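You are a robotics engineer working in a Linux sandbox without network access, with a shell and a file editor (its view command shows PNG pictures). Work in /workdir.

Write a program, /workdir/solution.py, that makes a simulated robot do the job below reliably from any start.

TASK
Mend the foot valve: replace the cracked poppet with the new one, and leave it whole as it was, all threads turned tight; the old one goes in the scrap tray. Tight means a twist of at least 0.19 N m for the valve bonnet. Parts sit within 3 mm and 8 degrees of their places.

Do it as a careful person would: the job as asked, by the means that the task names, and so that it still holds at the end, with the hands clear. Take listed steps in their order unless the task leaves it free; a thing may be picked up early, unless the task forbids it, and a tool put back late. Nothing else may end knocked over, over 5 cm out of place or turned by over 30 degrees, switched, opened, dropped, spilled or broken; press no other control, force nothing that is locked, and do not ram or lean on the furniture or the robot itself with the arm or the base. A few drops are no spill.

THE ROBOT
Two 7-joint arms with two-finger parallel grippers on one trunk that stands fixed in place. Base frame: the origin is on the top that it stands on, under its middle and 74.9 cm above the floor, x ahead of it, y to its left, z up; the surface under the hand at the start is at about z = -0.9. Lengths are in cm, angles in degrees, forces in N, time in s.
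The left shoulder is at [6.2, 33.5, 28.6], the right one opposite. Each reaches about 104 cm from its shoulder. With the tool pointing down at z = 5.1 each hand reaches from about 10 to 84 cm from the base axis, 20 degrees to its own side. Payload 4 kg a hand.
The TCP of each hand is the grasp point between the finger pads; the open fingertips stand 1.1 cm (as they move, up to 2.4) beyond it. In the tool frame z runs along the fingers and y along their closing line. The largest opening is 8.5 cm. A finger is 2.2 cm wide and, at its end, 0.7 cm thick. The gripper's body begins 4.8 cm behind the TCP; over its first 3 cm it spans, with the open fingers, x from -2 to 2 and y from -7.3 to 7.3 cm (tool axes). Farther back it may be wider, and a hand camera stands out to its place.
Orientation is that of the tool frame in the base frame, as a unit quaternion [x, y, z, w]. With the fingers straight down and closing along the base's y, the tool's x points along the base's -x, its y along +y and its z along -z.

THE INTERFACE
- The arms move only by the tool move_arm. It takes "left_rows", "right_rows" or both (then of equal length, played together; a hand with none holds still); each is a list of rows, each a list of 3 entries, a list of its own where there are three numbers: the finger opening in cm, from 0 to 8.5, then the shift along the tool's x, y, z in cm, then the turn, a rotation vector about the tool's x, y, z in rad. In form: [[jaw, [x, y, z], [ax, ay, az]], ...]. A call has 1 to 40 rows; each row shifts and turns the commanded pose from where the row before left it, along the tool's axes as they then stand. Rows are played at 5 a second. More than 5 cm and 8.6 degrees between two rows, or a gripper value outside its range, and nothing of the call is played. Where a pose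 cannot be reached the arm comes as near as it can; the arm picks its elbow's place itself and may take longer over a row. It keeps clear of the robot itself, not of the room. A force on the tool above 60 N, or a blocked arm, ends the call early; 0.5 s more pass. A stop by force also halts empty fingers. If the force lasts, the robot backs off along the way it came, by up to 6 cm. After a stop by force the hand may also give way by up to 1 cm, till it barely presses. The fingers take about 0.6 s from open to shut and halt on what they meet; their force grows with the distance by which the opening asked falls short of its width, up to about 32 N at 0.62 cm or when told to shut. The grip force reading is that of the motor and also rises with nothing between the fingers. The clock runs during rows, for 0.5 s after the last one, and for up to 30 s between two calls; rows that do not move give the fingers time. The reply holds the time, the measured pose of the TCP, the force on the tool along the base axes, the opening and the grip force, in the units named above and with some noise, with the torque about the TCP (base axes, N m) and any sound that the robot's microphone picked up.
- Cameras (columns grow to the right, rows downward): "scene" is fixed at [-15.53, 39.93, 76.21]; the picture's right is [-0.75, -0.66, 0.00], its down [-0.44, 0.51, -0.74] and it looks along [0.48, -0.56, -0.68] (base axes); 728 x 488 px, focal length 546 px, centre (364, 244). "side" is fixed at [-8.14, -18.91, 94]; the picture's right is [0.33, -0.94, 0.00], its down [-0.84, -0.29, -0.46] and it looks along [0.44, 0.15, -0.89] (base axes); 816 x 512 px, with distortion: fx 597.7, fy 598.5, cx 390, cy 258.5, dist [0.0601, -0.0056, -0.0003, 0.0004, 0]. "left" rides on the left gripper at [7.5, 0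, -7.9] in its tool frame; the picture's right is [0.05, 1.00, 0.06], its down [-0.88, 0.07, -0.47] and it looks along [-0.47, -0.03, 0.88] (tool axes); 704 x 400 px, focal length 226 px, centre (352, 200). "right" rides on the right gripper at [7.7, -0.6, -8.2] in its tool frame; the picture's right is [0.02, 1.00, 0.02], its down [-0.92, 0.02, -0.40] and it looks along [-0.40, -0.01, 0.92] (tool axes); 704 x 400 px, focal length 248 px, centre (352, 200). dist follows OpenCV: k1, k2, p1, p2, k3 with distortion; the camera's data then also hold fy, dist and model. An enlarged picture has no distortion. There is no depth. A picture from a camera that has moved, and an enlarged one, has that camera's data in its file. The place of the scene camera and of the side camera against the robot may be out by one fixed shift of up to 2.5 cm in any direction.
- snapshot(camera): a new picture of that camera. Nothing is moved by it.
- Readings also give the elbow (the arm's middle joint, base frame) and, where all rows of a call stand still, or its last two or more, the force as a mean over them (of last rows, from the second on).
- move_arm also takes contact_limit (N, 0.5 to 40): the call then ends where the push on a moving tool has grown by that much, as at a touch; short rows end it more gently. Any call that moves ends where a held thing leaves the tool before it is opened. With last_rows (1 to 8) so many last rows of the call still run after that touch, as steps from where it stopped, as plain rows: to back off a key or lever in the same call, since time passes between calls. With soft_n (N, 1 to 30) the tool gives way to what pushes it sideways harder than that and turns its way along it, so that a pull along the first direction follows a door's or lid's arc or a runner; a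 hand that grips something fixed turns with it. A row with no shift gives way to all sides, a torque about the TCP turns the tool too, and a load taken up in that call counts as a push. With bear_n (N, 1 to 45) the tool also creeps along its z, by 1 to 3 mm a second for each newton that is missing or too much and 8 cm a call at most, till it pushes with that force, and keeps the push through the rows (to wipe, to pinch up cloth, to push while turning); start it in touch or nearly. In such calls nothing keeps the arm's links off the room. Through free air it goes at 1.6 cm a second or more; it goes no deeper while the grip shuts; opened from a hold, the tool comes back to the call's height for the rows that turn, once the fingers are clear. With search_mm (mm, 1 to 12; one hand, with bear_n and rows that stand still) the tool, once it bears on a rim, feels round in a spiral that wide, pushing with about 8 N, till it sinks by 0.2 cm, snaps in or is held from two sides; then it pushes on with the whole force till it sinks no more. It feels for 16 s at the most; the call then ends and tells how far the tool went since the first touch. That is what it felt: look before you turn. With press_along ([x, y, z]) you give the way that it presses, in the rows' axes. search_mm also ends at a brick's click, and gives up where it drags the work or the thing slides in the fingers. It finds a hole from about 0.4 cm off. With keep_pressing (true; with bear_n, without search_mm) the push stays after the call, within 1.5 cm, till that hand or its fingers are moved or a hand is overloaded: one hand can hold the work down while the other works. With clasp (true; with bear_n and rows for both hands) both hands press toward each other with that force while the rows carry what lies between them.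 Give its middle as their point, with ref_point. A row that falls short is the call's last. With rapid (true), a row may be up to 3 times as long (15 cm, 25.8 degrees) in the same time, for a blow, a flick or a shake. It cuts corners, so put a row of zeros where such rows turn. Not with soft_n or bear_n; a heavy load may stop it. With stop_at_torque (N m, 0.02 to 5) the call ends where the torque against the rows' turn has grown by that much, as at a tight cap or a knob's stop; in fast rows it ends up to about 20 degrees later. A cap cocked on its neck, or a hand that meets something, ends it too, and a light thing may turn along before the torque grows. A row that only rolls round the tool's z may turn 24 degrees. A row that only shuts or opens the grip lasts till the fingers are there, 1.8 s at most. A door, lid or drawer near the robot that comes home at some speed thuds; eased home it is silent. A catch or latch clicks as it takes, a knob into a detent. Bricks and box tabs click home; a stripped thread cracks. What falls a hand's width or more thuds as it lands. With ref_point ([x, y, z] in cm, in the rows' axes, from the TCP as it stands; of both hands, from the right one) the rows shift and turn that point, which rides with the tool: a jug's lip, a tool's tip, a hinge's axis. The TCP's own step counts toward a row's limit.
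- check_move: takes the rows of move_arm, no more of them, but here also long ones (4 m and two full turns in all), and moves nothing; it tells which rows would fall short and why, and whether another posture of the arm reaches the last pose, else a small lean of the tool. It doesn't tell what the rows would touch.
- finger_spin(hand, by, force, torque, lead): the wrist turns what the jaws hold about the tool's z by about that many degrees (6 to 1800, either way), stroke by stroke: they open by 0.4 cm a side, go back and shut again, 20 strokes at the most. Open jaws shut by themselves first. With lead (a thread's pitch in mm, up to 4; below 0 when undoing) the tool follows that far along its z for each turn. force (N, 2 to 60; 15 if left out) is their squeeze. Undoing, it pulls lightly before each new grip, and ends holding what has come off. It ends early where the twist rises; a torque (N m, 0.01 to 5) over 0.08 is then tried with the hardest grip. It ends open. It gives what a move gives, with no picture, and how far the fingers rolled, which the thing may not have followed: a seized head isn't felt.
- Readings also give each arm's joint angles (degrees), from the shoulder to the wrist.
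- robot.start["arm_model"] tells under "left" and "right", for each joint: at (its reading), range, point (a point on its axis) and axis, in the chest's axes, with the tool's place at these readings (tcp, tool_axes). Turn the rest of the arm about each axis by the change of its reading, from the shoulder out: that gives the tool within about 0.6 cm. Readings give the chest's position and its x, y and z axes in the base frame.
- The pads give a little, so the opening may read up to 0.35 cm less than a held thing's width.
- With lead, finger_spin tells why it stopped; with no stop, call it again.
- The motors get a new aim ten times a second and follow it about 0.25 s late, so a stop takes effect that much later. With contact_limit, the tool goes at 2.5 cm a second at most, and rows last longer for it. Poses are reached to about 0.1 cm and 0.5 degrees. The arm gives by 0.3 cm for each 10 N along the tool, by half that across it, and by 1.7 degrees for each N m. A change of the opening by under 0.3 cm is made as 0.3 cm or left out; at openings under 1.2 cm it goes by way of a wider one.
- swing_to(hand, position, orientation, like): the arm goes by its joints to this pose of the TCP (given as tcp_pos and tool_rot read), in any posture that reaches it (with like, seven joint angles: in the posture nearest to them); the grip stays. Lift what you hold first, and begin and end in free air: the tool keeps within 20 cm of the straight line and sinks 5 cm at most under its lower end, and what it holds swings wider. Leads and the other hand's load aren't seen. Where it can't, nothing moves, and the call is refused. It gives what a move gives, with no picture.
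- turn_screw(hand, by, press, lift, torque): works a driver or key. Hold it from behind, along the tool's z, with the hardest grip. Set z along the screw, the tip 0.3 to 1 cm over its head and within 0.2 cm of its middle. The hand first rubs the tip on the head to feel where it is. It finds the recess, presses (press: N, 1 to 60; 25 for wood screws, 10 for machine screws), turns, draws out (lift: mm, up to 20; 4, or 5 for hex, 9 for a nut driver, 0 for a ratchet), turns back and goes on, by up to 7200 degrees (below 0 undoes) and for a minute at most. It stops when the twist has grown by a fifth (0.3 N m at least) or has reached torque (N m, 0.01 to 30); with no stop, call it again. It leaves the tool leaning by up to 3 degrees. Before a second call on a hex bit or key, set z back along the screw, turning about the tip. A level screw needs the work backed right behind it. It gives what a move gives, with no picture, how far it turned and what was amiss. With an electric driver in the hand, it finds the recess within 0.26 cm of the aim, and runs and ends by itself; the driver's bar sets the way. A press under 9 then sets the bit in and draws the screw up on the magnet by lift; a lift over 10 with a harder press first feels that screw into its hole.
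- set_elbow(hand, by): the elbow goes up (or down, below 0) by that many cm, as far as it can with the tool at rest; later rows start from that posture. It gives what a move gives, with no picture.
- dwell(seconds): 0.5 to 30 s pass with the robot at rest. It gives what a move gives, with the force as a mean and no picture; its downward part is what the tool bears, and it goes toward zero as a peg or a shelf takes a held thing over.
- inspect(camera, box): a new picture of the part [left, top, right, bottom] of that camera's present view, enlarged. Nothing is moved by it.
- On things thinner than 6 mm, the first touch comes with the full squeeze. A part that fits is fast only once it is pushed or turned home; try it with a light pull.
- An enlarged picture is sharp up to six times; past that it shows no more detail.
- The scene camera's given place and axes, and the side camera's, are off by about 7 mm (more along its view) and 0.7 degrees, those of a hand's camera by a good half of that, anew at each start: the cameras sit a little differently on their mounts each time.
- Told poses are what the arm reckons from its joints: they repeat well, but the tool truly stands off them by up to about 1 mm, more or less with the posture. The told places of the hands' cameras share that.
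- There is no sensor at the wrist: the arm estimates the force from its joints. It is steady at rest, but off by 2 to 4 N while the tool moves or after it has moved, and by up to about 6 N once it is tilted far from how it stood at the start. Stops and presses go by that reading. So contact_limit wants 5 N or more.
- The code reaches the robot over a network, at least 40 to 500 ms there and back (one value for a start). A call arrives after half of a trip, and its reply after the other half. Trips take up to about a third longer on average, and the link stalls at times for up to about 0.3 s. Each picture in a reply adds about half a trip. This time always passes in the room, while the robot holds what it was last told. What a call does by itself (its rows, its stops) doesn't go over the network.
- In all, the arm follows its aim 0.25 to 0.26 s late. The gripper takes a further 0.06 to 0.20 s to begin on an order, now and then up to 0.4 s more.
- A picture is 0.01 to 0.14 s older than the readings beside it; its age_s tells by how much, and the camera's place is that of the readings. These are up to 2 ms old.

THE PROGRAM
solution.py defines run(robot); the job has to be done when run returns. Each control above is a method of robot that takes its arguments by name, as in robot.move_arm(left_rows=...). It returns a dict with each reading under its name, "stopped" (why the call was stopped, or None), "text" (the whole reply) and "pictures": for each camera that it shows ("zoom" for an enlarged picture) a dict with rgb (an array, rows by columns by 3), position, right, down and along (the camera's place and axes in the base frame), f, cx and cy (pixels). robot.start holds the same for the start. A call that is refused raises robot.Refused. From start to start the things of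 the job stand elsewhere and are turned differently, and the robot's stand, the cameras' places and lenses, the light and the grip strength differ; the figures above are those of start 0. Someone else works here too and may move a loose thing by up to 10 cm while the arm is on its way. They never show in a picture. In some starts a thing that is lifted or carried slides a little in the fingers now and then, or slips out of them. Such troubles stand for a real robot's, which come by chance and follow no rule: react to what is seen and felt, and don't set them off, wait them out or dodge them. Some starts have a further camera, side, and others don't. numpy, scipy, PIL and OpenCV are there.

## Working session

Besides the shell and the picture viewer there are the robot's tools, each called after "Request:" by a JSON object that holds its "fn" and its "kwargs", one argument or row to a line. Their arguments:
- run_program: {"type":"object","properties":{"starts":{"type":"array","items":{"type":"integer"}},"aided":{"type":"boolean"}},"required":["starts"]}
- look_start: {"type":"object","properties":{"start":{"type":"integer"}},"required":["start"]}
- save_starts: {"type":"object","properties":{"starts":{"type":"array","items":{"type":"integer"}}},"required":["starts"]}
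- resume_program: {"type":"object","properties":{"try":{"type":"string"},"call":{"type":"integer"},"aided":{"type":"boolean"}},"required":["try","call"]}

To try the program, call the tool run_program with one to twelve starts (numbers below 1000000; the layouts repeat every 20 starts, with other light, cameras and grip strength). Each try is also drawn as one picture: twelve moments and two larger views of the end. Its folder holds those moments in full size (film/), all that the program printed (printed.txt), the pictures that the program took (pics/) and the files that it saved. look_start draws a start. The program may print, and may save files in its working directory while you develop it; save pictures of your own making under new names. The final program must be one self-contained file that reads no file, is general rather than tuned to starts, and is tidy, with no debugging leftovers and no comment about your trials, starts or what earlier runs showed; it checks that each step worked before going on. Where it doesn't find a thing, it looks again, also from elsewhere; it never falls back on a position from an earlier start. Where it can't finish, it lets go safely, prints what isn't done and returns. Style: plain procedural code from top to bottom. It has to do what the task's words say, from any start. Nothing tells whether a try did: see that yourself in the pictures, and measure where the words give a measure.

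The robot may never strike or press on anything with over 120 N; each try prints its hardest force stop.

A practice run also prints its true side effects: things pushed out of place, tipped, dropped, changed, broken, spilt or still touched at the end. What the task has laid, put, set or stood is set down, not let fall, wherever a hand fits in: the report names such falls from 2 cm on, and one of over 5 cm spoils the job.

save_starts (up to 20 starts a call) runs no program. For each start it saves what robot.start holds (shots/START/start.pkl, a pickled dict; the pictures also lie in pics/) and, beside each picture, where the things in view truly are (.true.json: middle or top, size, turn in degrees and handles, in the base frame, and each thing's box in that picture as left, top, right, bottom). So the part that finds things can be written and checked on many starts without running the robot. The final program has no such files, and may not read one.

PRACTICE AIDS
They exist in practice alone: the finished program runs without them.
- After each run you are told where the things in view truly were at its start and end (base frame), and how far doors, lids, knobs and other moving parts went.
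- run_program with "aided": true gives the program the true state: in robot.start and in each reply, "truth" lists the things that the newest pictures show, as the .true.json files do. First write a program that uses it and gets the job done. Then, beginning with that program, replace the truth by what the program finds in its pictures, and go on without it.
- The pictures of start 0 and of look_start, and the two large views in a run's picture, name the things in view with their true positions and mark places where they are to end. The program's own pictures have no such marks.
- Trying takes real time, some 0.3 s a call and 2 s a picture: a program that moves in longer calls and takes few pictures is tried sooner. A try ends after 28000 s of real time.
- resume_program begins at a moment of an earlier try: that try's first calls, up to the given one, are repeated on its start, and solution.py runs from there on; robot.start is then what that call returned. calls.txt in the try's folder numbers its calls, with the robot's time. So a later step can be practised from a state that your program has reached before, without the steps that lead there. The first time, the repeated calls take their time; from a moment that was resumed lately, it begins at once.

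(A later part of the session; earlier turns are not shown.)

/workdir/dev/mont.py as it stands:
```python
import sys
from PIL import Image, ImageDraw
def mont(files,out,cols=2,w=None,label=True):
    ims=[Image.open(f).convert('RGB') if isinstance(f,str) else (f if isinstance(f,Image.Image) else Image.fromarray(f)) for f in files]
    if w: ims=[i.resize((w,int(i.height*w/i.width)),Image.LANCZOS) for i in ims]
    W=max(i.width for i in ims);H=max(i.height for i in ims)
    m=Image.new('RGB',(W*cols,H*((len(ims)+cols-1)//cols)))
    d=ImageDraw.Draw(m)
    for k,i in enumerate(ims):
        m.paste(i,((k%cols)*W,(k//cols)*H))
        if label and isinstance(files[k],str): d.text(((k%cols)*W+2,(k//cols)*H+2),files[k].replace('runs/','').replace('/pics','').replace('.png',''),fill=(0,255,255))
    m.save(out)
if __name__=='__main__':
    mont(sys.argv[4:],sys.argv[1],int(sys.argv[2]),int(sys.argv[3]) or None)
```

Request:
{"fn": "run_program", "kwargs": {
  "starts": [9000,9001,9002,9003,9004,9005,9006,9007,9008,9009]
}}

```text
start 9000: the program ran to its end; ended at 838 s after 390 calls; force stops 0; side effects: none; picture: runs/042_start9000/film.png
truly, at the start (base frame, cm): new poppet middle [31.7, 0.0, 2.5], turned 153.0 degrees; stem guide middle [23.5, -7.7, 8.6], turned -87.0 degrees; valve bonnet middle [23.5, -7.7, 8.6], turned -87.0 degrees; cracked poppet middle [23.5, -7.7, 6.0], turned -87.0 degrees; scrap tray top [19.9, 13.5, -0.5], turned -99.0 degrees; float arm carton middle [59.8, -42.6, 5.4], turned -25.0 degrees; poppet block middle [31.5, -22.1, 2.4], turned -97.0 degrees; leaflet middle [48.5, -2.6, 12.7], turned -86.0 degrees; scrap tray middle [19.9, 13.5, 0.6], turned -99.0 degrees; check valve carton middle [50.9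, 35.7, 5.4], turned -116.0 degrees
truly, at the end (base frame, cm): new poppet middle [23.6, -7.6, 6.0], turned 153.0 degrees; stem guide middle [23.5, -7.6, 8.6], turned -121.0 degrees; valve bonnet middle [23.5, -7.7, 8.6], turned -105.0 degrees; cracked poppet middle [20.0, 13.1, 2.9], turned -88.0 degrees; scrap tray top [19.9, 13.5, -0.5], turned -99.0 degrees; coupling carton middle [35.6, -65.7, 9.8], turned -116.0 degrees; check valve carton middle [50.9, 35.7, 5.4], turned -116.0 degrees
Trying again: the bonnet isn't where it was
The valve is mended.

start 9001: the program ran to its end; ended at 826 s after 402 calls; force stops 0; side effects: none; picture: runs/042_start9001/film.png
truly, at the start (base frame, cm): new poppet middle [18.4, -15.2, 3.2], turned 137.0 degrees; stem guide middle [25.3, 2.3, 9.5], turned -86.0 degrees; valve bonnet middle [25.3, 2.3, 9.5], turned -86.0 degrees; cracked poppet middle [25.3, 2.3, 6.7], turned -86.0 degrees; scrap tray top [21.9, 19.3, 0.0], turned -100.0 degrees; leaflet middle [47.1, 6.3, 12.4], turned -89.0 degrees; poppet block middle [29.8, -12.5, 0.7], turned -99.0 degrees; scrap tray middle [21.9, 19.3, 1.1], turned -100.0 degrees
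truly, at the end (base frame, cm): new poppet middle [25.3, 2.3, 6.7], turned 137.0 degrees; stem guide middle [25.3, 2.3, 9.5], turned -86.0 degrees; valve bonnet middle [25.3, 2.3, 9.5], turned -46.0 degrees; cracked poppet middle [22.0, 19.0, 3.6], turned -85.0 degrees; scrap tray top [21.9, 19.3, 0.0], turned -100.0 degrees; coupling carton middle [44.6, -60.0, 5.2], turned -118.0 degrees; leaflet middle [47.1, 6.3, 12.4], turned -89.0 degrees; check valve carton middle [55.2, 49.5, 5.2], turned -41.0 degrees
The valve is mended.

start 9002: the program ran to its end; ended at 860 s after 419 calls; force stops 0; side effects: none; picture: runs/042_start9002/film.png
truly, at the start (base frame, cm): new poppet middle [19.4, 12.0, 4.0], turned 83.0 degrees; stem guide middle [22.9, 6.6, 9.4], turned -89.0 degrees; valve bonnet middle [22.9, 6.6, 9.4], turned -89.0 degrees; cracked poppet middle [22.9, 6.6, 6.7], turned -89.0 degrees; scrap tray top [18.6, 32.2, 0.1], turned -90.0 degrees; check valve carton middle [47.4, 42.6, 10.2], turned -147.0 degrees; leaflet middle [48.6, 0.6, 13.0], turned -89.0 degrees; suction hose coil middle [31.0, 67.8, 3.6], turned -54.0 degrees; poppet block middle [20.4, -13.1, 0.8], turned -88.0 degrees; scrap tray middle [18.6, 32.2, 1.2], turned -90.0 degrees
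truly, at the end (base frame, cm): new poppet middle [22.9, 6.6, 6.7], turned 84.0 degrees; valve bonnet middle [22.9, 6.6, 9.4], turned -70.0 degrees; cracked poppet middle [18.9, 31.0, 3.6], turned -88.0 degrees; scrap tray top [18.6, 32.2, 0.1], turned -90.0 degrees; coupling carton middle [31.5, -57.8, 6.1], turned -48.0 degrees; check valve carton middle [47.4, 42.6, 10.2], turned -147.0 degrees; float arm carton middle [55.3, -34.2, 6.1], turned -84.0 degrees
The valve is mended.

start 9003: the program ran to its end; ended at 837 s after 438 calls; force stops 0; side effects: none; picture: runs/042_start9003/film.png
truly, at the start (base frame, cm): new poppet middle [20.2, -11.1, 3.4], turned 72.0 degrees; stem guide middle [29.0, -8.7, 9.6], turned -96.0 degrees; valve bonnet middle [29.0, -8.7, 9.7], turned -96.0 degrees; scrap tray top [22.1, 10.0, 0.3], turned -95.0 degrees; leaflet middle [56.7, -14.9, 12.3], turned -92.0 degrees; poppet block middle [34.3, -33.7, 1.0], turned -121.0 degrees; float arm carton middle [55.2, -54.5, 6.1], turned -62.0 degrees; scrap tray middle [22.1, 10.0, 1.4], turned -95.0 degrees; check valve carton middle [65.6, 28.3, 6.1], turned -143.0 degrees
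truly, at the end (base frame, cm): new poppet middle [29.0, -8.7, 6.9], turned 71.0 degrees; stem guide middle [29.1, -8.7, 9.6], turned 137.0 degrees; valve bonnet middle [29.0, -8.7, 9.7], turned -121.0 degrees; cracked poppet middle [22.1, 10.1, 3.8], turned -97.0 degrees; scrap tray top [22.1, 10.0, 0.3], turned -95.0 degrees; coupling carton middle [31.2, -71.8, 6.1], turned -92.0 degrees; poppet block middle [34.3, -33.7, 1.0], turned -121.0 degrees; float arm carton middle [55.2, -54.5, 6.1], turned -62.0 degrees; suction hose coil middle [43.3, 51.9, 3.3], turned -108.0 degrees
The valve is mended.

start 9004: the program ran to its end; ended at 827 s after 415 calls; force stops 0; side effects: none; picture: runs/042_start9004/film.png
truly, at the start (base frame, cm): new poppet middle [33.1, -16.7, 2.5], turned 139.0 degrees; valve bonnet middle [23.9, -9.4, 8.5], turned -93.0 degrees; scrap tray top [23.8, 13.5, -0.5], turned -134.0 degrees; leaflet middle [56.1, -14.4, 11.4], turned -102.0 degrees; poppet block middle [19.2, -30.3, 2.4], turned -121.0 degrees; check valve carton middle [57.4, 33.2, 7.5], turned -63.0 degrees; float arm carton middle [50.7, -54.8, 9.3], turned -100.0 degrees
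truly, at the end (base frame, cm): new poppet middle [23.9, -9.5, 5.9], turned 142.0 degrees; valve bonnet middle [23.9, -9.4, 8.5], turned -79.0 degrees; cracked poppet middle [23.9, 13.0, 2.9], turned -93.0 degrees; scrap tray top [23.8, 13.5, -0.5], turned -134.0 degrees; float arm carton middle [50.7, -54.8, 9.3], turned -100.0 degrees; coupling carton middle [28.5, -70.6, 9.3], turned -128.0 degrees; check valve carton middle [57.4, 33.2, 7.5], turned -63.0 degrees; poppet block middle [19.2, -30.3, 2.4], turned -121.0 degrees; suction hose coil middle [36.6, 51.3, 2.8], turned -86.0 degrees
The valve is mended.

start 9005: the program ran to its end; ended at 770 s after 401 calls; force stops 0; side effects: none; picture: runs/042_start9005/film.png
truly, at the start (base frame, cm): new poppet middle [39.5, -25.0, 3.0], turned 159.0 degrees; stem guide middle [27.2, -8.4, 9.3], turned -96.0 degrees; valve bonnet middle [27.2, -8.4, 9.3], turned -96.0 degrees; cracked poppet middle [27.2, -8.4, 6.5], turned -96.0 degrees; scrap tray top [20.4, 14.9, -0.2], turned -77.0 degrees; leaflet middle [59.7, -6.4, 12.2], turned -109.0 degrees; float arm carton middle [52.0, -49.4, 8.2], turned 41.0 degrees; poppet block middle [37.3, -18.6, 0.5], turned -63.0 degrees; check valve carton middle [61.5, 30.6, 5.9], turned -111.0 degrees
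truly, at the end (base frame, cm): new poppet middle [27.3, -8.4, 6.5], turned 158.0 degrees; stem guide middle [27.3, -8.4, 9.3], turned -98.0 degrees; valve bonnet middle [27.2, -8.4, 9.3], turned -116.0 degrees; cracked poppet middle [21.0, 15.0, 3.4], turned -96.0 degrees; scrap tray top [20.4, 14.9, -0.2], turned -77.0 degrees; coupling carton middle [27.9, -68.1, 10.4], turned -128.0 degrees; float arm carton middle [52.0, -49.4, 8.2], turned 41.0 degrees; check valve carton middle [61.5, 30.6, 5.9], turned -111.0 degrees; suction hose coil middle [43.0, 51.0, 2.9], turned -145.0 degrees
The valve is mended.

start 9006: the program ran to its end; ended at 853 s after 413 calls; force stops 0; side effects: none; picture: runs/042_start9006/film.png
truly, at the start (base frame, cm): new poppet middle [4.6, 10.6, 2.8], turned 45.0 degrees; stem guide middle [14.3, 4.2, 8.8], turned -87.0 degrees; valve bonnet middle [14.3, 4.2, 8.8], turned -87.0 degrees; cracked poppet middle [14.3, 4.2, 6.1], turned -87.0 degrees; scrap tray top [28.0, 24.5, -0.2], turned -92.0 degrees; leaflet middle [48.0, 4.5, 11.7], turned -78.0 degrees; check valve carton middle [46.0, 45.4, 5.3], turned -116.0 degrees; scrap tray middle [28.0, 24.5, 0.9], turned -92.0 degrees; poppet block middle [21.4, -12.9, 0.4], turned -123.0 degrees; suction hose coil middle [18.3, 69.2, 3.0], turned -62.0 degrees; float arm carton middle [45.1, -32.7, 5.3], turned -104.0 degrees
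truly, at the end (base frame, cm): new poppet middle [14.3, 4.2, 6.1], turned 44.0 degrees; stem guide middle [14.3, 4.2, 8.8], turned -91.0 degrees; valve bonnet middle [14.3, 4.2, 8.8], turned -152.0 degrees; cracked poppet middle [29.9, 23.1, 3.2], turned -86.0 degrees; scrap tray top [28.0, 24.5, -0.2], turned -92.0 degrees; coupling carton middle [25.7, -57.5, 5.3], turned -138.0 degrees; check valve carton middle [46.0, 45.4, 5.3], turned -116.0 degrees; float arm carton middle [45.1, -32.7, 5.3], turned -104.0 degrees; scrap tray middle [28.0, 24.5, 0.9], turned -92.0 degrees; leaflet middle [48.0, 4.5, 11.7], turned -78.0 degrees
Trying again: the left hand met something on its way down
Trying again: the bonnet isn't where it was
The valve is mended.

start 9007: the program ran to its end; ended at 839 s after 436 calls; force stops 0; side effects: none; picture: runs/042_start9007/film.png
truly, at the start (base frame, cm): new poppet middle [12.8, -20.5, 2.8], turned 47.0 degrees; stem guide middle [20.9, 2.6, 9.0], turned -84.0 degrees; valve bonnet middle [20.9, 2.6, 9.0], turned -84.0 degrees; cracked poppet middle [20.9, 2.6, 6.3], turned -84.0 degrees; scrap tray top [29.4, 24.1, -0.3], turned -90.0 degrees; leaflet middle [53.9, 11.3, 12.5], turned -90.0 degrees; scrap tray middle [29.4, 24.1, 0.9], turned -90.0 degrees; poppet block middle [25.6, -15.9, 0.4], turned -99.0 degrees
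truly, at the end (base frame, cm): new poppet middle [20.9, 2.6, 6.3], turned 47.0 degrees; stem guide middle [20.9, 2.6, 9.0], turned -82.0 degrees; valve bonnet middle [20.9, 2.6, 9.0], turned -66.0 degrees; cracked poppet middle [31.0, 23.1, 3.2], turned -84.0 degrees; scrap tray top [29.4, 24.1, -0.3], turned -90.0 degrees; coupling carton middle [35.9, -56.8, 5.7], turned -48.0 degrees; check valve carton middle [50.8, 45.7, 5.7], turned -94.0 degrees; leaflet middle [53.9, 11.3, 12.5], turned -90.0 degrees; scrap tray middle [29.4, 24.1, 0.9], turned -90.0 degrees
The valve is mended.

start 9008: the program ran to its end; ended at 822 s after 418 calls; force stops 0; side effects: none; picture: runs/042_start9008/film.png
truly, at the start (base frame, cm): new poppet middle [33.4, -9.6, 2.5], turned 78.0 degrees; stem guide middle [24.4, -10.7, 8.4], turned -90.0 degrees; valve bonnet middle [24.4, -10.7, 8.4], turned -90.0 degrees; cracked poppet middle [24.4, -10.7, 5.8], turned -90.0 degrees; scrap tray top [21.4, 12.3, -0.5], turned -52.0 degrees; leaflet middle [50.3, -14.5, 12.3], turned -85.0 degrees; float arm carton middle [56.1, -53.5, 5.6], turned -115.0 degrees; check valve carton middle [53.2, 22.7, 5.6], turned -80.0 degrees; poppet block middle [33.0, -19.6, 2.4], turned -95.0 degrees; scrap tray middle [21.4, 12.3, 0.6], turned -52.0 degrees; coupling carton middle [38.4, -70.1, 5.6], turned -118.0 degrees
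truly, at the end (base frame, cm): new poppet middle [24.3, -10.7, 5.8], turned 78.0 degrees; stem guide middle [24.3, -10.7, 8.4], turned -91.0 degrees; valve bonnet middle [24.4, -10.7, 8.4], turned 27.0 degrees; cracked poppet middle [22.0, 12.1, 2.9], turned -89.0 degrees; scrap tray top [21.4, 12.3, -0.5], turned -52.0 degrees; check valve carton middle [53.2, 22.7, 5.6], turned -80.0 degrees; coupling carton middle [38.4, -70.1, 5.6], turned -118.0 degrees; float arm carton middle [56.1, -53.5, 5.6], turned -115.0 degrees
The valve is mended.

start 9009: the program ran to its end; ended at 888 s after 387 calls; force stops 0; side effects: none; picture: runs/042_start9009/film.png
truly, at the start (base frame, cm): new poppet middle [23.9, -22.9, 2.9], turned -103.0 degrees; stem guide middle [15.2, -26.3, 9.1], turned -94.0 degrees; valve bonnet middle [15.2, -26.3, 9.1], turned -94.0 degrees; scrap tray top [20.2, -5.0, -0.2], turned -93.0 degrees; leaflet middle [46.3, -28.0, 13.0], turned -87.0 degrees; scrap tray middle [20.2, -5.0, 0.9], turned -93.0 degrees; check valve carton middle [49.4, 14.8, 5.5], turned -152.0 degrees; float arm carton middle [46.4, -67.8, 5.5], turned -104.0 degrees; poppet block middle [26.2, -37.9, 2.8], turned -80.0 degrees
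truly, at the end (base frame, cm): new poppet middle [15.2, -26.3, 6.4], turned -103.0 degrees; stem guide middle [15.1, -26.3, 9.1], turned -93.0 degrees; valve bonnet middle [15.2, -26.3, 9.1], turned -94.0 degrees; cracked poppet middle [20.1, -4.9, 3.3], turned -94.0 degrees; scrap tray top [20.2, -5.0, -0.2], turned -93.0 degrees; leaflet middle [46.3, -28.0, 13.0], turned -87.0 degrees; suction hose coil middle [31.7, 34.3, 2.8], turned 31.0 degrees; poppet block middle [26.2, -37.9, 2.8], turned -80.0 degrees
The valve is mended.
```

```bash
cd /workdir && cmp solution.py dev/main.py && wc -l solution.py && ls runs | tail -12
```

```text
1364 solution.py
041_start8015
041_start8016
042_start9000
042_start9001
042_start9002
042_start9003
042_start9004
042_start9005
042_start9006
042_start9007
042_start9008
042_start9009
```

Request:
{"fn": "run_program", "kwargs": {
  "starts": [9010,9011,9012,9013,9014,9015,9016,9017,9018,9019]
}}

```text
start 9010: the program ran to its end; ended at 1053 s after 475 calls; force stops 0; side effects: none; picture: runs/043_start9010/film.png
truly, at the start (base frame, cm): 
truly, at the end (base frame, cm): 
Trying again: the new poppet has slipped out of the fingers
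Trying again: the bonnet isn't where it was
The valve is mended.

start 9011: the program ran to its end; ended at 801 s after 396 calls; force stops 0; side effects: none; picture: runs/043_start9011/film.png
truly, at the start (base frame, cm): 
truly, at the end (base frame, cm): 
The valve is mended.

start 9012: the program ran to its end; ended at 847 s after 432 calls; force stops 0; side effects: none; picture: runs/043_start9012/film.png
truly, at the start (base frame, cm): new poppet middle [15.9, -5.2, 3.0], turned -90.0 degrees; stem guide middle [24.7, -7.8, 9.0], turned -89.0 degrees; valve bonnet middle [24.7, -7.8, 9.0], turned -89.0 degrees; scrap tray top [13.9, 12.2, -0.1], turned -70.0 degrees; leaflet middle [51.1, -11.3, 13.7], turned -101.0 degrees; poppet block middle [32.9, -17.0, 0.6], turned -104.0 degrees; float arm carton middle [60.4, -48.9, 5.4], turned -99.0 degrees; scrap tray middle [13.9, 12.2, 0.9], turned -70.0 degrees; check valve carton middle [54.2, 34.5, 5.4], turned -84.0 degrees
truly, at the end (base frame, cm): new poppet middle [24.7, -7.8, 6.4], turned -93.0 degrees; stem guide middle [24.6, -7.9, 9.0], turned -88.0 degrees; valve bonnet middle [24.7, -7.8, 9.0], turned -127.0 degrees; cracked poppet middle [14.1, 12.2, 3.3], turned -89.0 degrees; scrap tray top [13.9, 12.2, -0.1], turned -70.0 degrees; check valve carton middle [54.2, 34.5, 5.4], turned -84.0 degrees; coupling carton middle [30.8, -71.0, 5.4], turned -114.0 degrees
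Trying again: the spacer isn't where it was
The valve is mended.

start 9013: the program ran to its end; ended at 828 s after 388 calls; force stops 0; side effects: none; picture: runs/043_start9013/film.png
truly, at the start (base frame, cm): new poppet middle [10.4, 2.4, 3.4], turned 66.0 degrees; stem guide middle [19.5, 8.7, 9.6], turned -85.0 degrees; valve bonnet middle [19.5, 8.7, 9.6], turned -85.0 degrees; cracked poppet middle [19.5, 8.7, 6.9], turned -85.0 degrees; scrap tray top [22.2, 30.2, 0.3], turned -98.0 degrees; check valve carton middle [48.8, 48.1, 6.4], turned -111.0 degrees; leaflet middle [49.2, 9.2, 13.4], turned -90.0 degrees; poppet block middle [20.3, -7.6, 3.3], turned 89.0 degrees
truly, at the end (base frame, cm): new poppet middle [19.4, 8.7, 6.9], turned 66.0 degrees; stem guide middle [19.5, 8.7, 9.6], turned -85.0 degrees; valve bonnet middle [19.5, 8.7, 9.6], turned 11.0 degrees; cracked poppet middle [22.0, 30.0, 3.8], turned -87.0 degrees; scrap tray top [22.2, 30.2, 0.3], turned -98.0 degrees; coupling carton middle [33.2, -54.5, 6.4], turned -66.0 degrees; leaflet middle [49.2, 9.2, 13.4], turned -90.0 degrees; check valve carton middle [48.8, 48.1, 6.4], turned -111.0 degrees; scrap tray middle [22.2, 30.2, 1.4], turned -98.0 degrees
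The valve is mended.

start 9014: the program ran to its end; ended at 832 s after 423 calls; force stops 0; side effects: none; picture: runs/043_start9014/film.png
truly, at the start (base frame, cm): new poppet middle [12.4, -26.7, 2.7], turned -165.0 degrees; valve bonnet middle [25.4, -3.8, 8.9], turned -94.0 degrees; scrap tray top [27.6, 20.4, -0.3], turned -100.0 degrees; leaflet middle [50.6, -2.2, 12.5], turned -89.0 degrees; scrap tray middle [27.6, 20.4, 0.8], turned -100.0 degrees; check valve carton middle [58.2, 37.3, 5.6], turned -57.0 degrees; float arm carton middle [52.0, -38.6, 5.6], turned -76.0 degrees; poppet block middle [19.8, -18.5, 0.3], turned -75.0 degrees
truly, at the end (base frame, cm): 
The valve is mended.

start 9015: the program ran to its end; ended at 766 s after 382 calls; force stops 0; side effects: none; picture: runs/043_start9015/film.png
truly, at the start (base frame, cm): new poppet middle [17.9, -6.3, 3.5], turned -144.0 degrees; stem guide middle [18.2, -13.2, 8.9], turned -84.0 degrees; valve bonnet middle [18.2, -13.2, 9.0], turned -84.0 degrees; scrap tray top [20.3, 10.9, -0.4], turned -90.0 degrees; float arm carton middle [47.8, -52.7, 9.7], turned -30.0 degrees; leaflet middle [49.5, -10.0, 13.4], turned -91.0 degrees; check valve carton middle [42.9, 27.5, 9.7], turned -83.0 degrees; coupling carton middle [30.1, -77.0, 8.1], turned 150.0 degrees; poppet block middle [22.9, -29.0, 0.3], turned -41.0 degrees
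truly, at the end (base frame, cm): new poppet middle [18.2, -13.1, 6.2], turned -143.0 degrees; stem guide middle [18.2, -13.1, 8.9], turned -86.0 degrees; valve bonnet middle [18.2, -13.2, 9.0], turned -78.0 degrees; cracked poppet middle [21.1, 10.9, 3.1], turned -85.0 degrees; scrap tray top [20.3, 10.9, -0.4], turned -90.0 degrees; check valve carton middle [42.9, 27.5, 9.7], turned -83.0 degrees; float arm carton middle [47.8, -52.7, 9.7], turned -30.0 degrees; coupling carton middle [30.1, -77.0, 8.1], turned 150.0 degrees; suction hose coil middle [28.0, 49.0, 3.1], turned 71.0 degrees; poppet block middle [22.9, -29.0, 0.3], turned -41.0 degrees
The valve is mended.

start 9016: the program ran to its end; ended at 819 s after 413 calls; force stops 0; side effects: none; picture: runs/043_start9016/film.png
truly, at the start (base frame, cm): 
truly, at the end (base frame, cm): 
The valve is mended.

start 9017: the program ran to its end; ended at 902 s after 443 calls; force stops 0; side effects: none; picture: runs/043_start9017/film.png
truly, at the start (base frame, cm): 
truly, at the end (base frame, cm): new poppet middle [23.4, 5.8, 5.9], turned -71.0 degrees; stem guide middle [23.4, 5.8, 8.5], turned -82.0 degrees; valve bonnet middle [23.4, 5.8, 8.5], turned -40.0 degrees; cracked poppet middle [21.0, 26.0, 2.9], turned -83.0 degrees; scrap tray top [21.4, 26.0, -0.5], turned -76.0 degrees; coupling carton middle [44.7, -58.4, 4.9], turned -89.0 degrees; leaflet middle [47.4, 14.0, 11.4], turned -83.0 degrees; check valve carton middle [49.1, 53.1, 8.2], turned 171.0 degrees
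Trying again: the bonnet isn't where it was
The valve is mended.

start 9018: the program ran to its end; ended at 1528 s after 689 calls; force stops 0; side effects: none; picture: runs/043_start9018/film.png
truly, at the start (base frame, cm): new poppet middle [11.2, -17.3, 2.7], turned 72.0 degrees; stem guide middle [26.4, -6.8, 8.6], turned -85.0 degrees; valve bonnet middle [26.4, -6.8, 8.6], turned -85.0 degrees; scrap tray top [20.0, 16.2, -0.3], turned -107.0 degrees; poppet block middle [37.4, -18.5, 0.4], turned -173.0 degrees; leaflet middle [57.4, -7.5, 13.4], turned -78.0 degrees; float arm carton middle [60.7, -42.9, 5.6], turned -82.0 degrees; check valve carton middle [50.2, 31.7, 5.6], turned 100.0 degrees
truly, at the end (base frame, cm): new poppet middle [26.4, -6.8, 6.0], turned 82.0 degrees; stem guide middle [26.4, -6.9, 8.6], turned -88.0 degrees; valve bonnet middle [26.4, -6.8, 8.6], turned -81.0 degrees; cracked poppet middle [18.9, 17.0, 1.0], turned -3.0 degrees; scrap tray top [19.9, 16.6, -0.3], turned -106.0 degrees; check valve carton middle [50.2, 31.7, 5.6], turned 100.0 degrees; coupling carton middle [44.3, -66.2, 8.7], turned 114.0 degrees
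Trying again: the bonnet has slipped out of the fingers
Trying again: the cracked poppet has slipped out of the fingers
Trying again: the new poppet has slipped out of the fingers
Trying again: the new poppet has slipped out of the fingers
Trying again: no hand can get at the bonnet
Trying again: the left hand met something on its way down
Trying again: the bonnet has slipped out of the fingers
The valve is mended.

start 9019: the program ran to its end; ended at 825 s after 378 calls; force stops 0; side effects: none; picture: runs/043_start9019/film.png
truly, at the start (base frame, cm): new poppet middle [22.5, -15.1, 2.7], turned -39.0 degrees; stem guide middle [27.2, -3.5, 9.0], turned -85.0 degrees; valve bonnet middle [27.2, -3.5, 9.0], turned -85.0 degrees; cracked poppet middle [27.2, -3.5, 6.2], turned -85.0 degrees; scrap tray top [19.1, 14.2, -0.5], turned -72.0 degrees; float arm carton middle [58.4, -39.4, 5.1], turned -64.0 degrees; check valve carton middle [50.5, 42.0, 10.6], turned -133.0 degrees; leaflet middle [62.7, -1.1, 13.3], turned -85.0 degrees; poppet block middle [46.0, -16.2, 0.2], turned -53.0 degrees; scrap tray middle [19.1, 14.2, 0.7], turned -72.0 degrees
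truly, at the end (base frame, cm): new poppet middle [27.1, -3.4, 6.2], turned -39.0 degrees; stem guide middle [27.1, -3.4, 9.0], turned -83.0 degrees; valve bonnet middle [27.2, -3.5, 9.0], turned -123.0 degrees; cracked poppet middle [19.8, 13.8, 3.1], turned -84.0 degrees; scrap tray top [19.1, 14.2, -0.5], turned -72.0 degrees; check valve carton middle [50.5, 42.0, 10.6], turned -133.0 degrees; coupling carton middle [37.8, -66.9, 5.1], turned -112.0 degrees
The valve is mended.
```

```bash
cd /workdir && F=""; for s in 9010 9011; do d=runs/043_start$s; F="$F $(ls $d/film/*.png | tail -1) $(ls $d/pics/*zoom.png | tail -14 | sed -n '2p;4p;6p;8p;12p;13p;14p')"; done; python dev/mont.py /tmp/m1.png 4 400 $F; F=""; for s in 9014 9016; do d=runs/043_start$s; F="$F $(ls $d/film/*.png | tail -1) $(ls $d/pics/*zoom.png | tail -14 | sed -n '2p;4p;6p;8p;12p;13p;14p')"; done; python dev/mont.py /tmp/m2.png 4 400 $F; echo ok
```

```text
ok
```

View /tmp/m1.png

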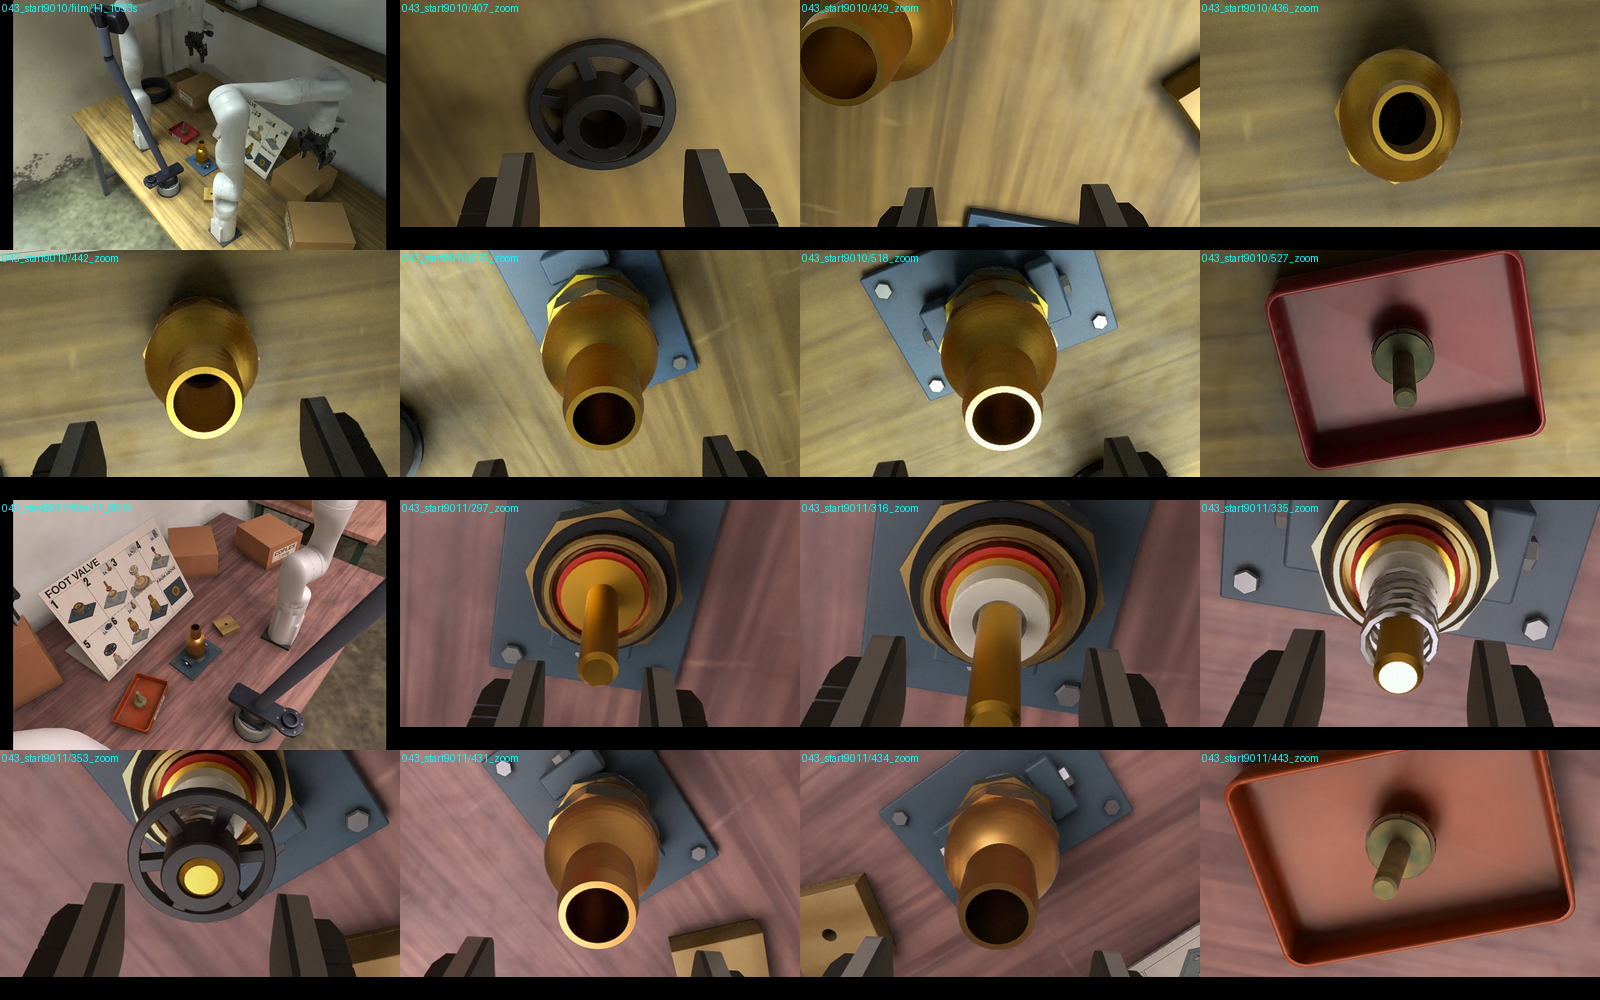

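View /tmp/m2.png

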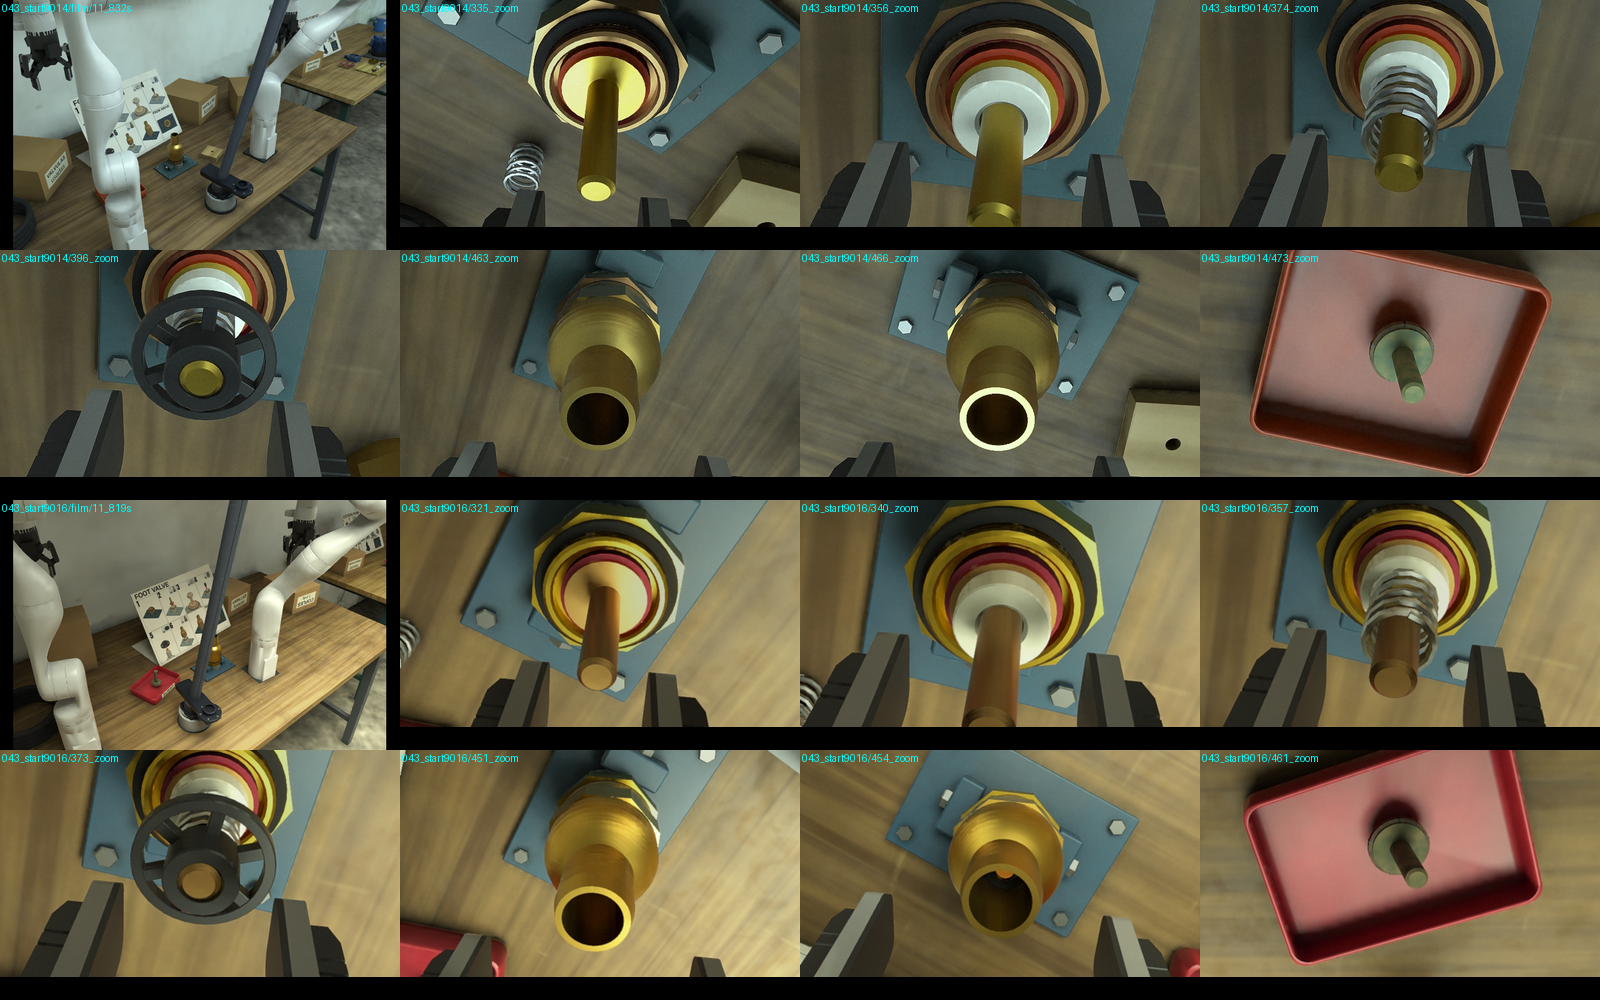

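```bash
cd /workdir; d=runs/043_start9010; python dev/mont.py /tmp/m1.png 4 400 $(ls $d/pics/*zoom.png | tail -23 | head -12); d=runs/043_start9018; python dev/mont.py /tmp/m2.png 6 270 $(ls $d/pics/*zoom.png | tail -42); cat $d/printed.txt; ls $d; grep -n -i "thud\|left the tool" $d/calls.txt | head -20; tail -5 $d/calls.txt | cut -c1-250
```

```text
Trying again: the bonnet has slipped out of the fingers
Trying again: the cracked poppet has slipped out of the fingers
Trying again: the new poppet has slipped out of the fingers
Trying again: the new poppet has slipped out of the fingers
Trying again: no hand can get at the bonnet
Trying again: the left hand met something on its way down
Trying again: the bonnet has slipped out of the fingers
The valve is mended.
calls.txt
film
film.png
pics
printed.txt
solution.py
685 1522.8 s move_arm
686 1523.3 s snapshot
687 1523.9 s inspect
688 1524.9 s check_move
689 1527.5 s move_arm
```

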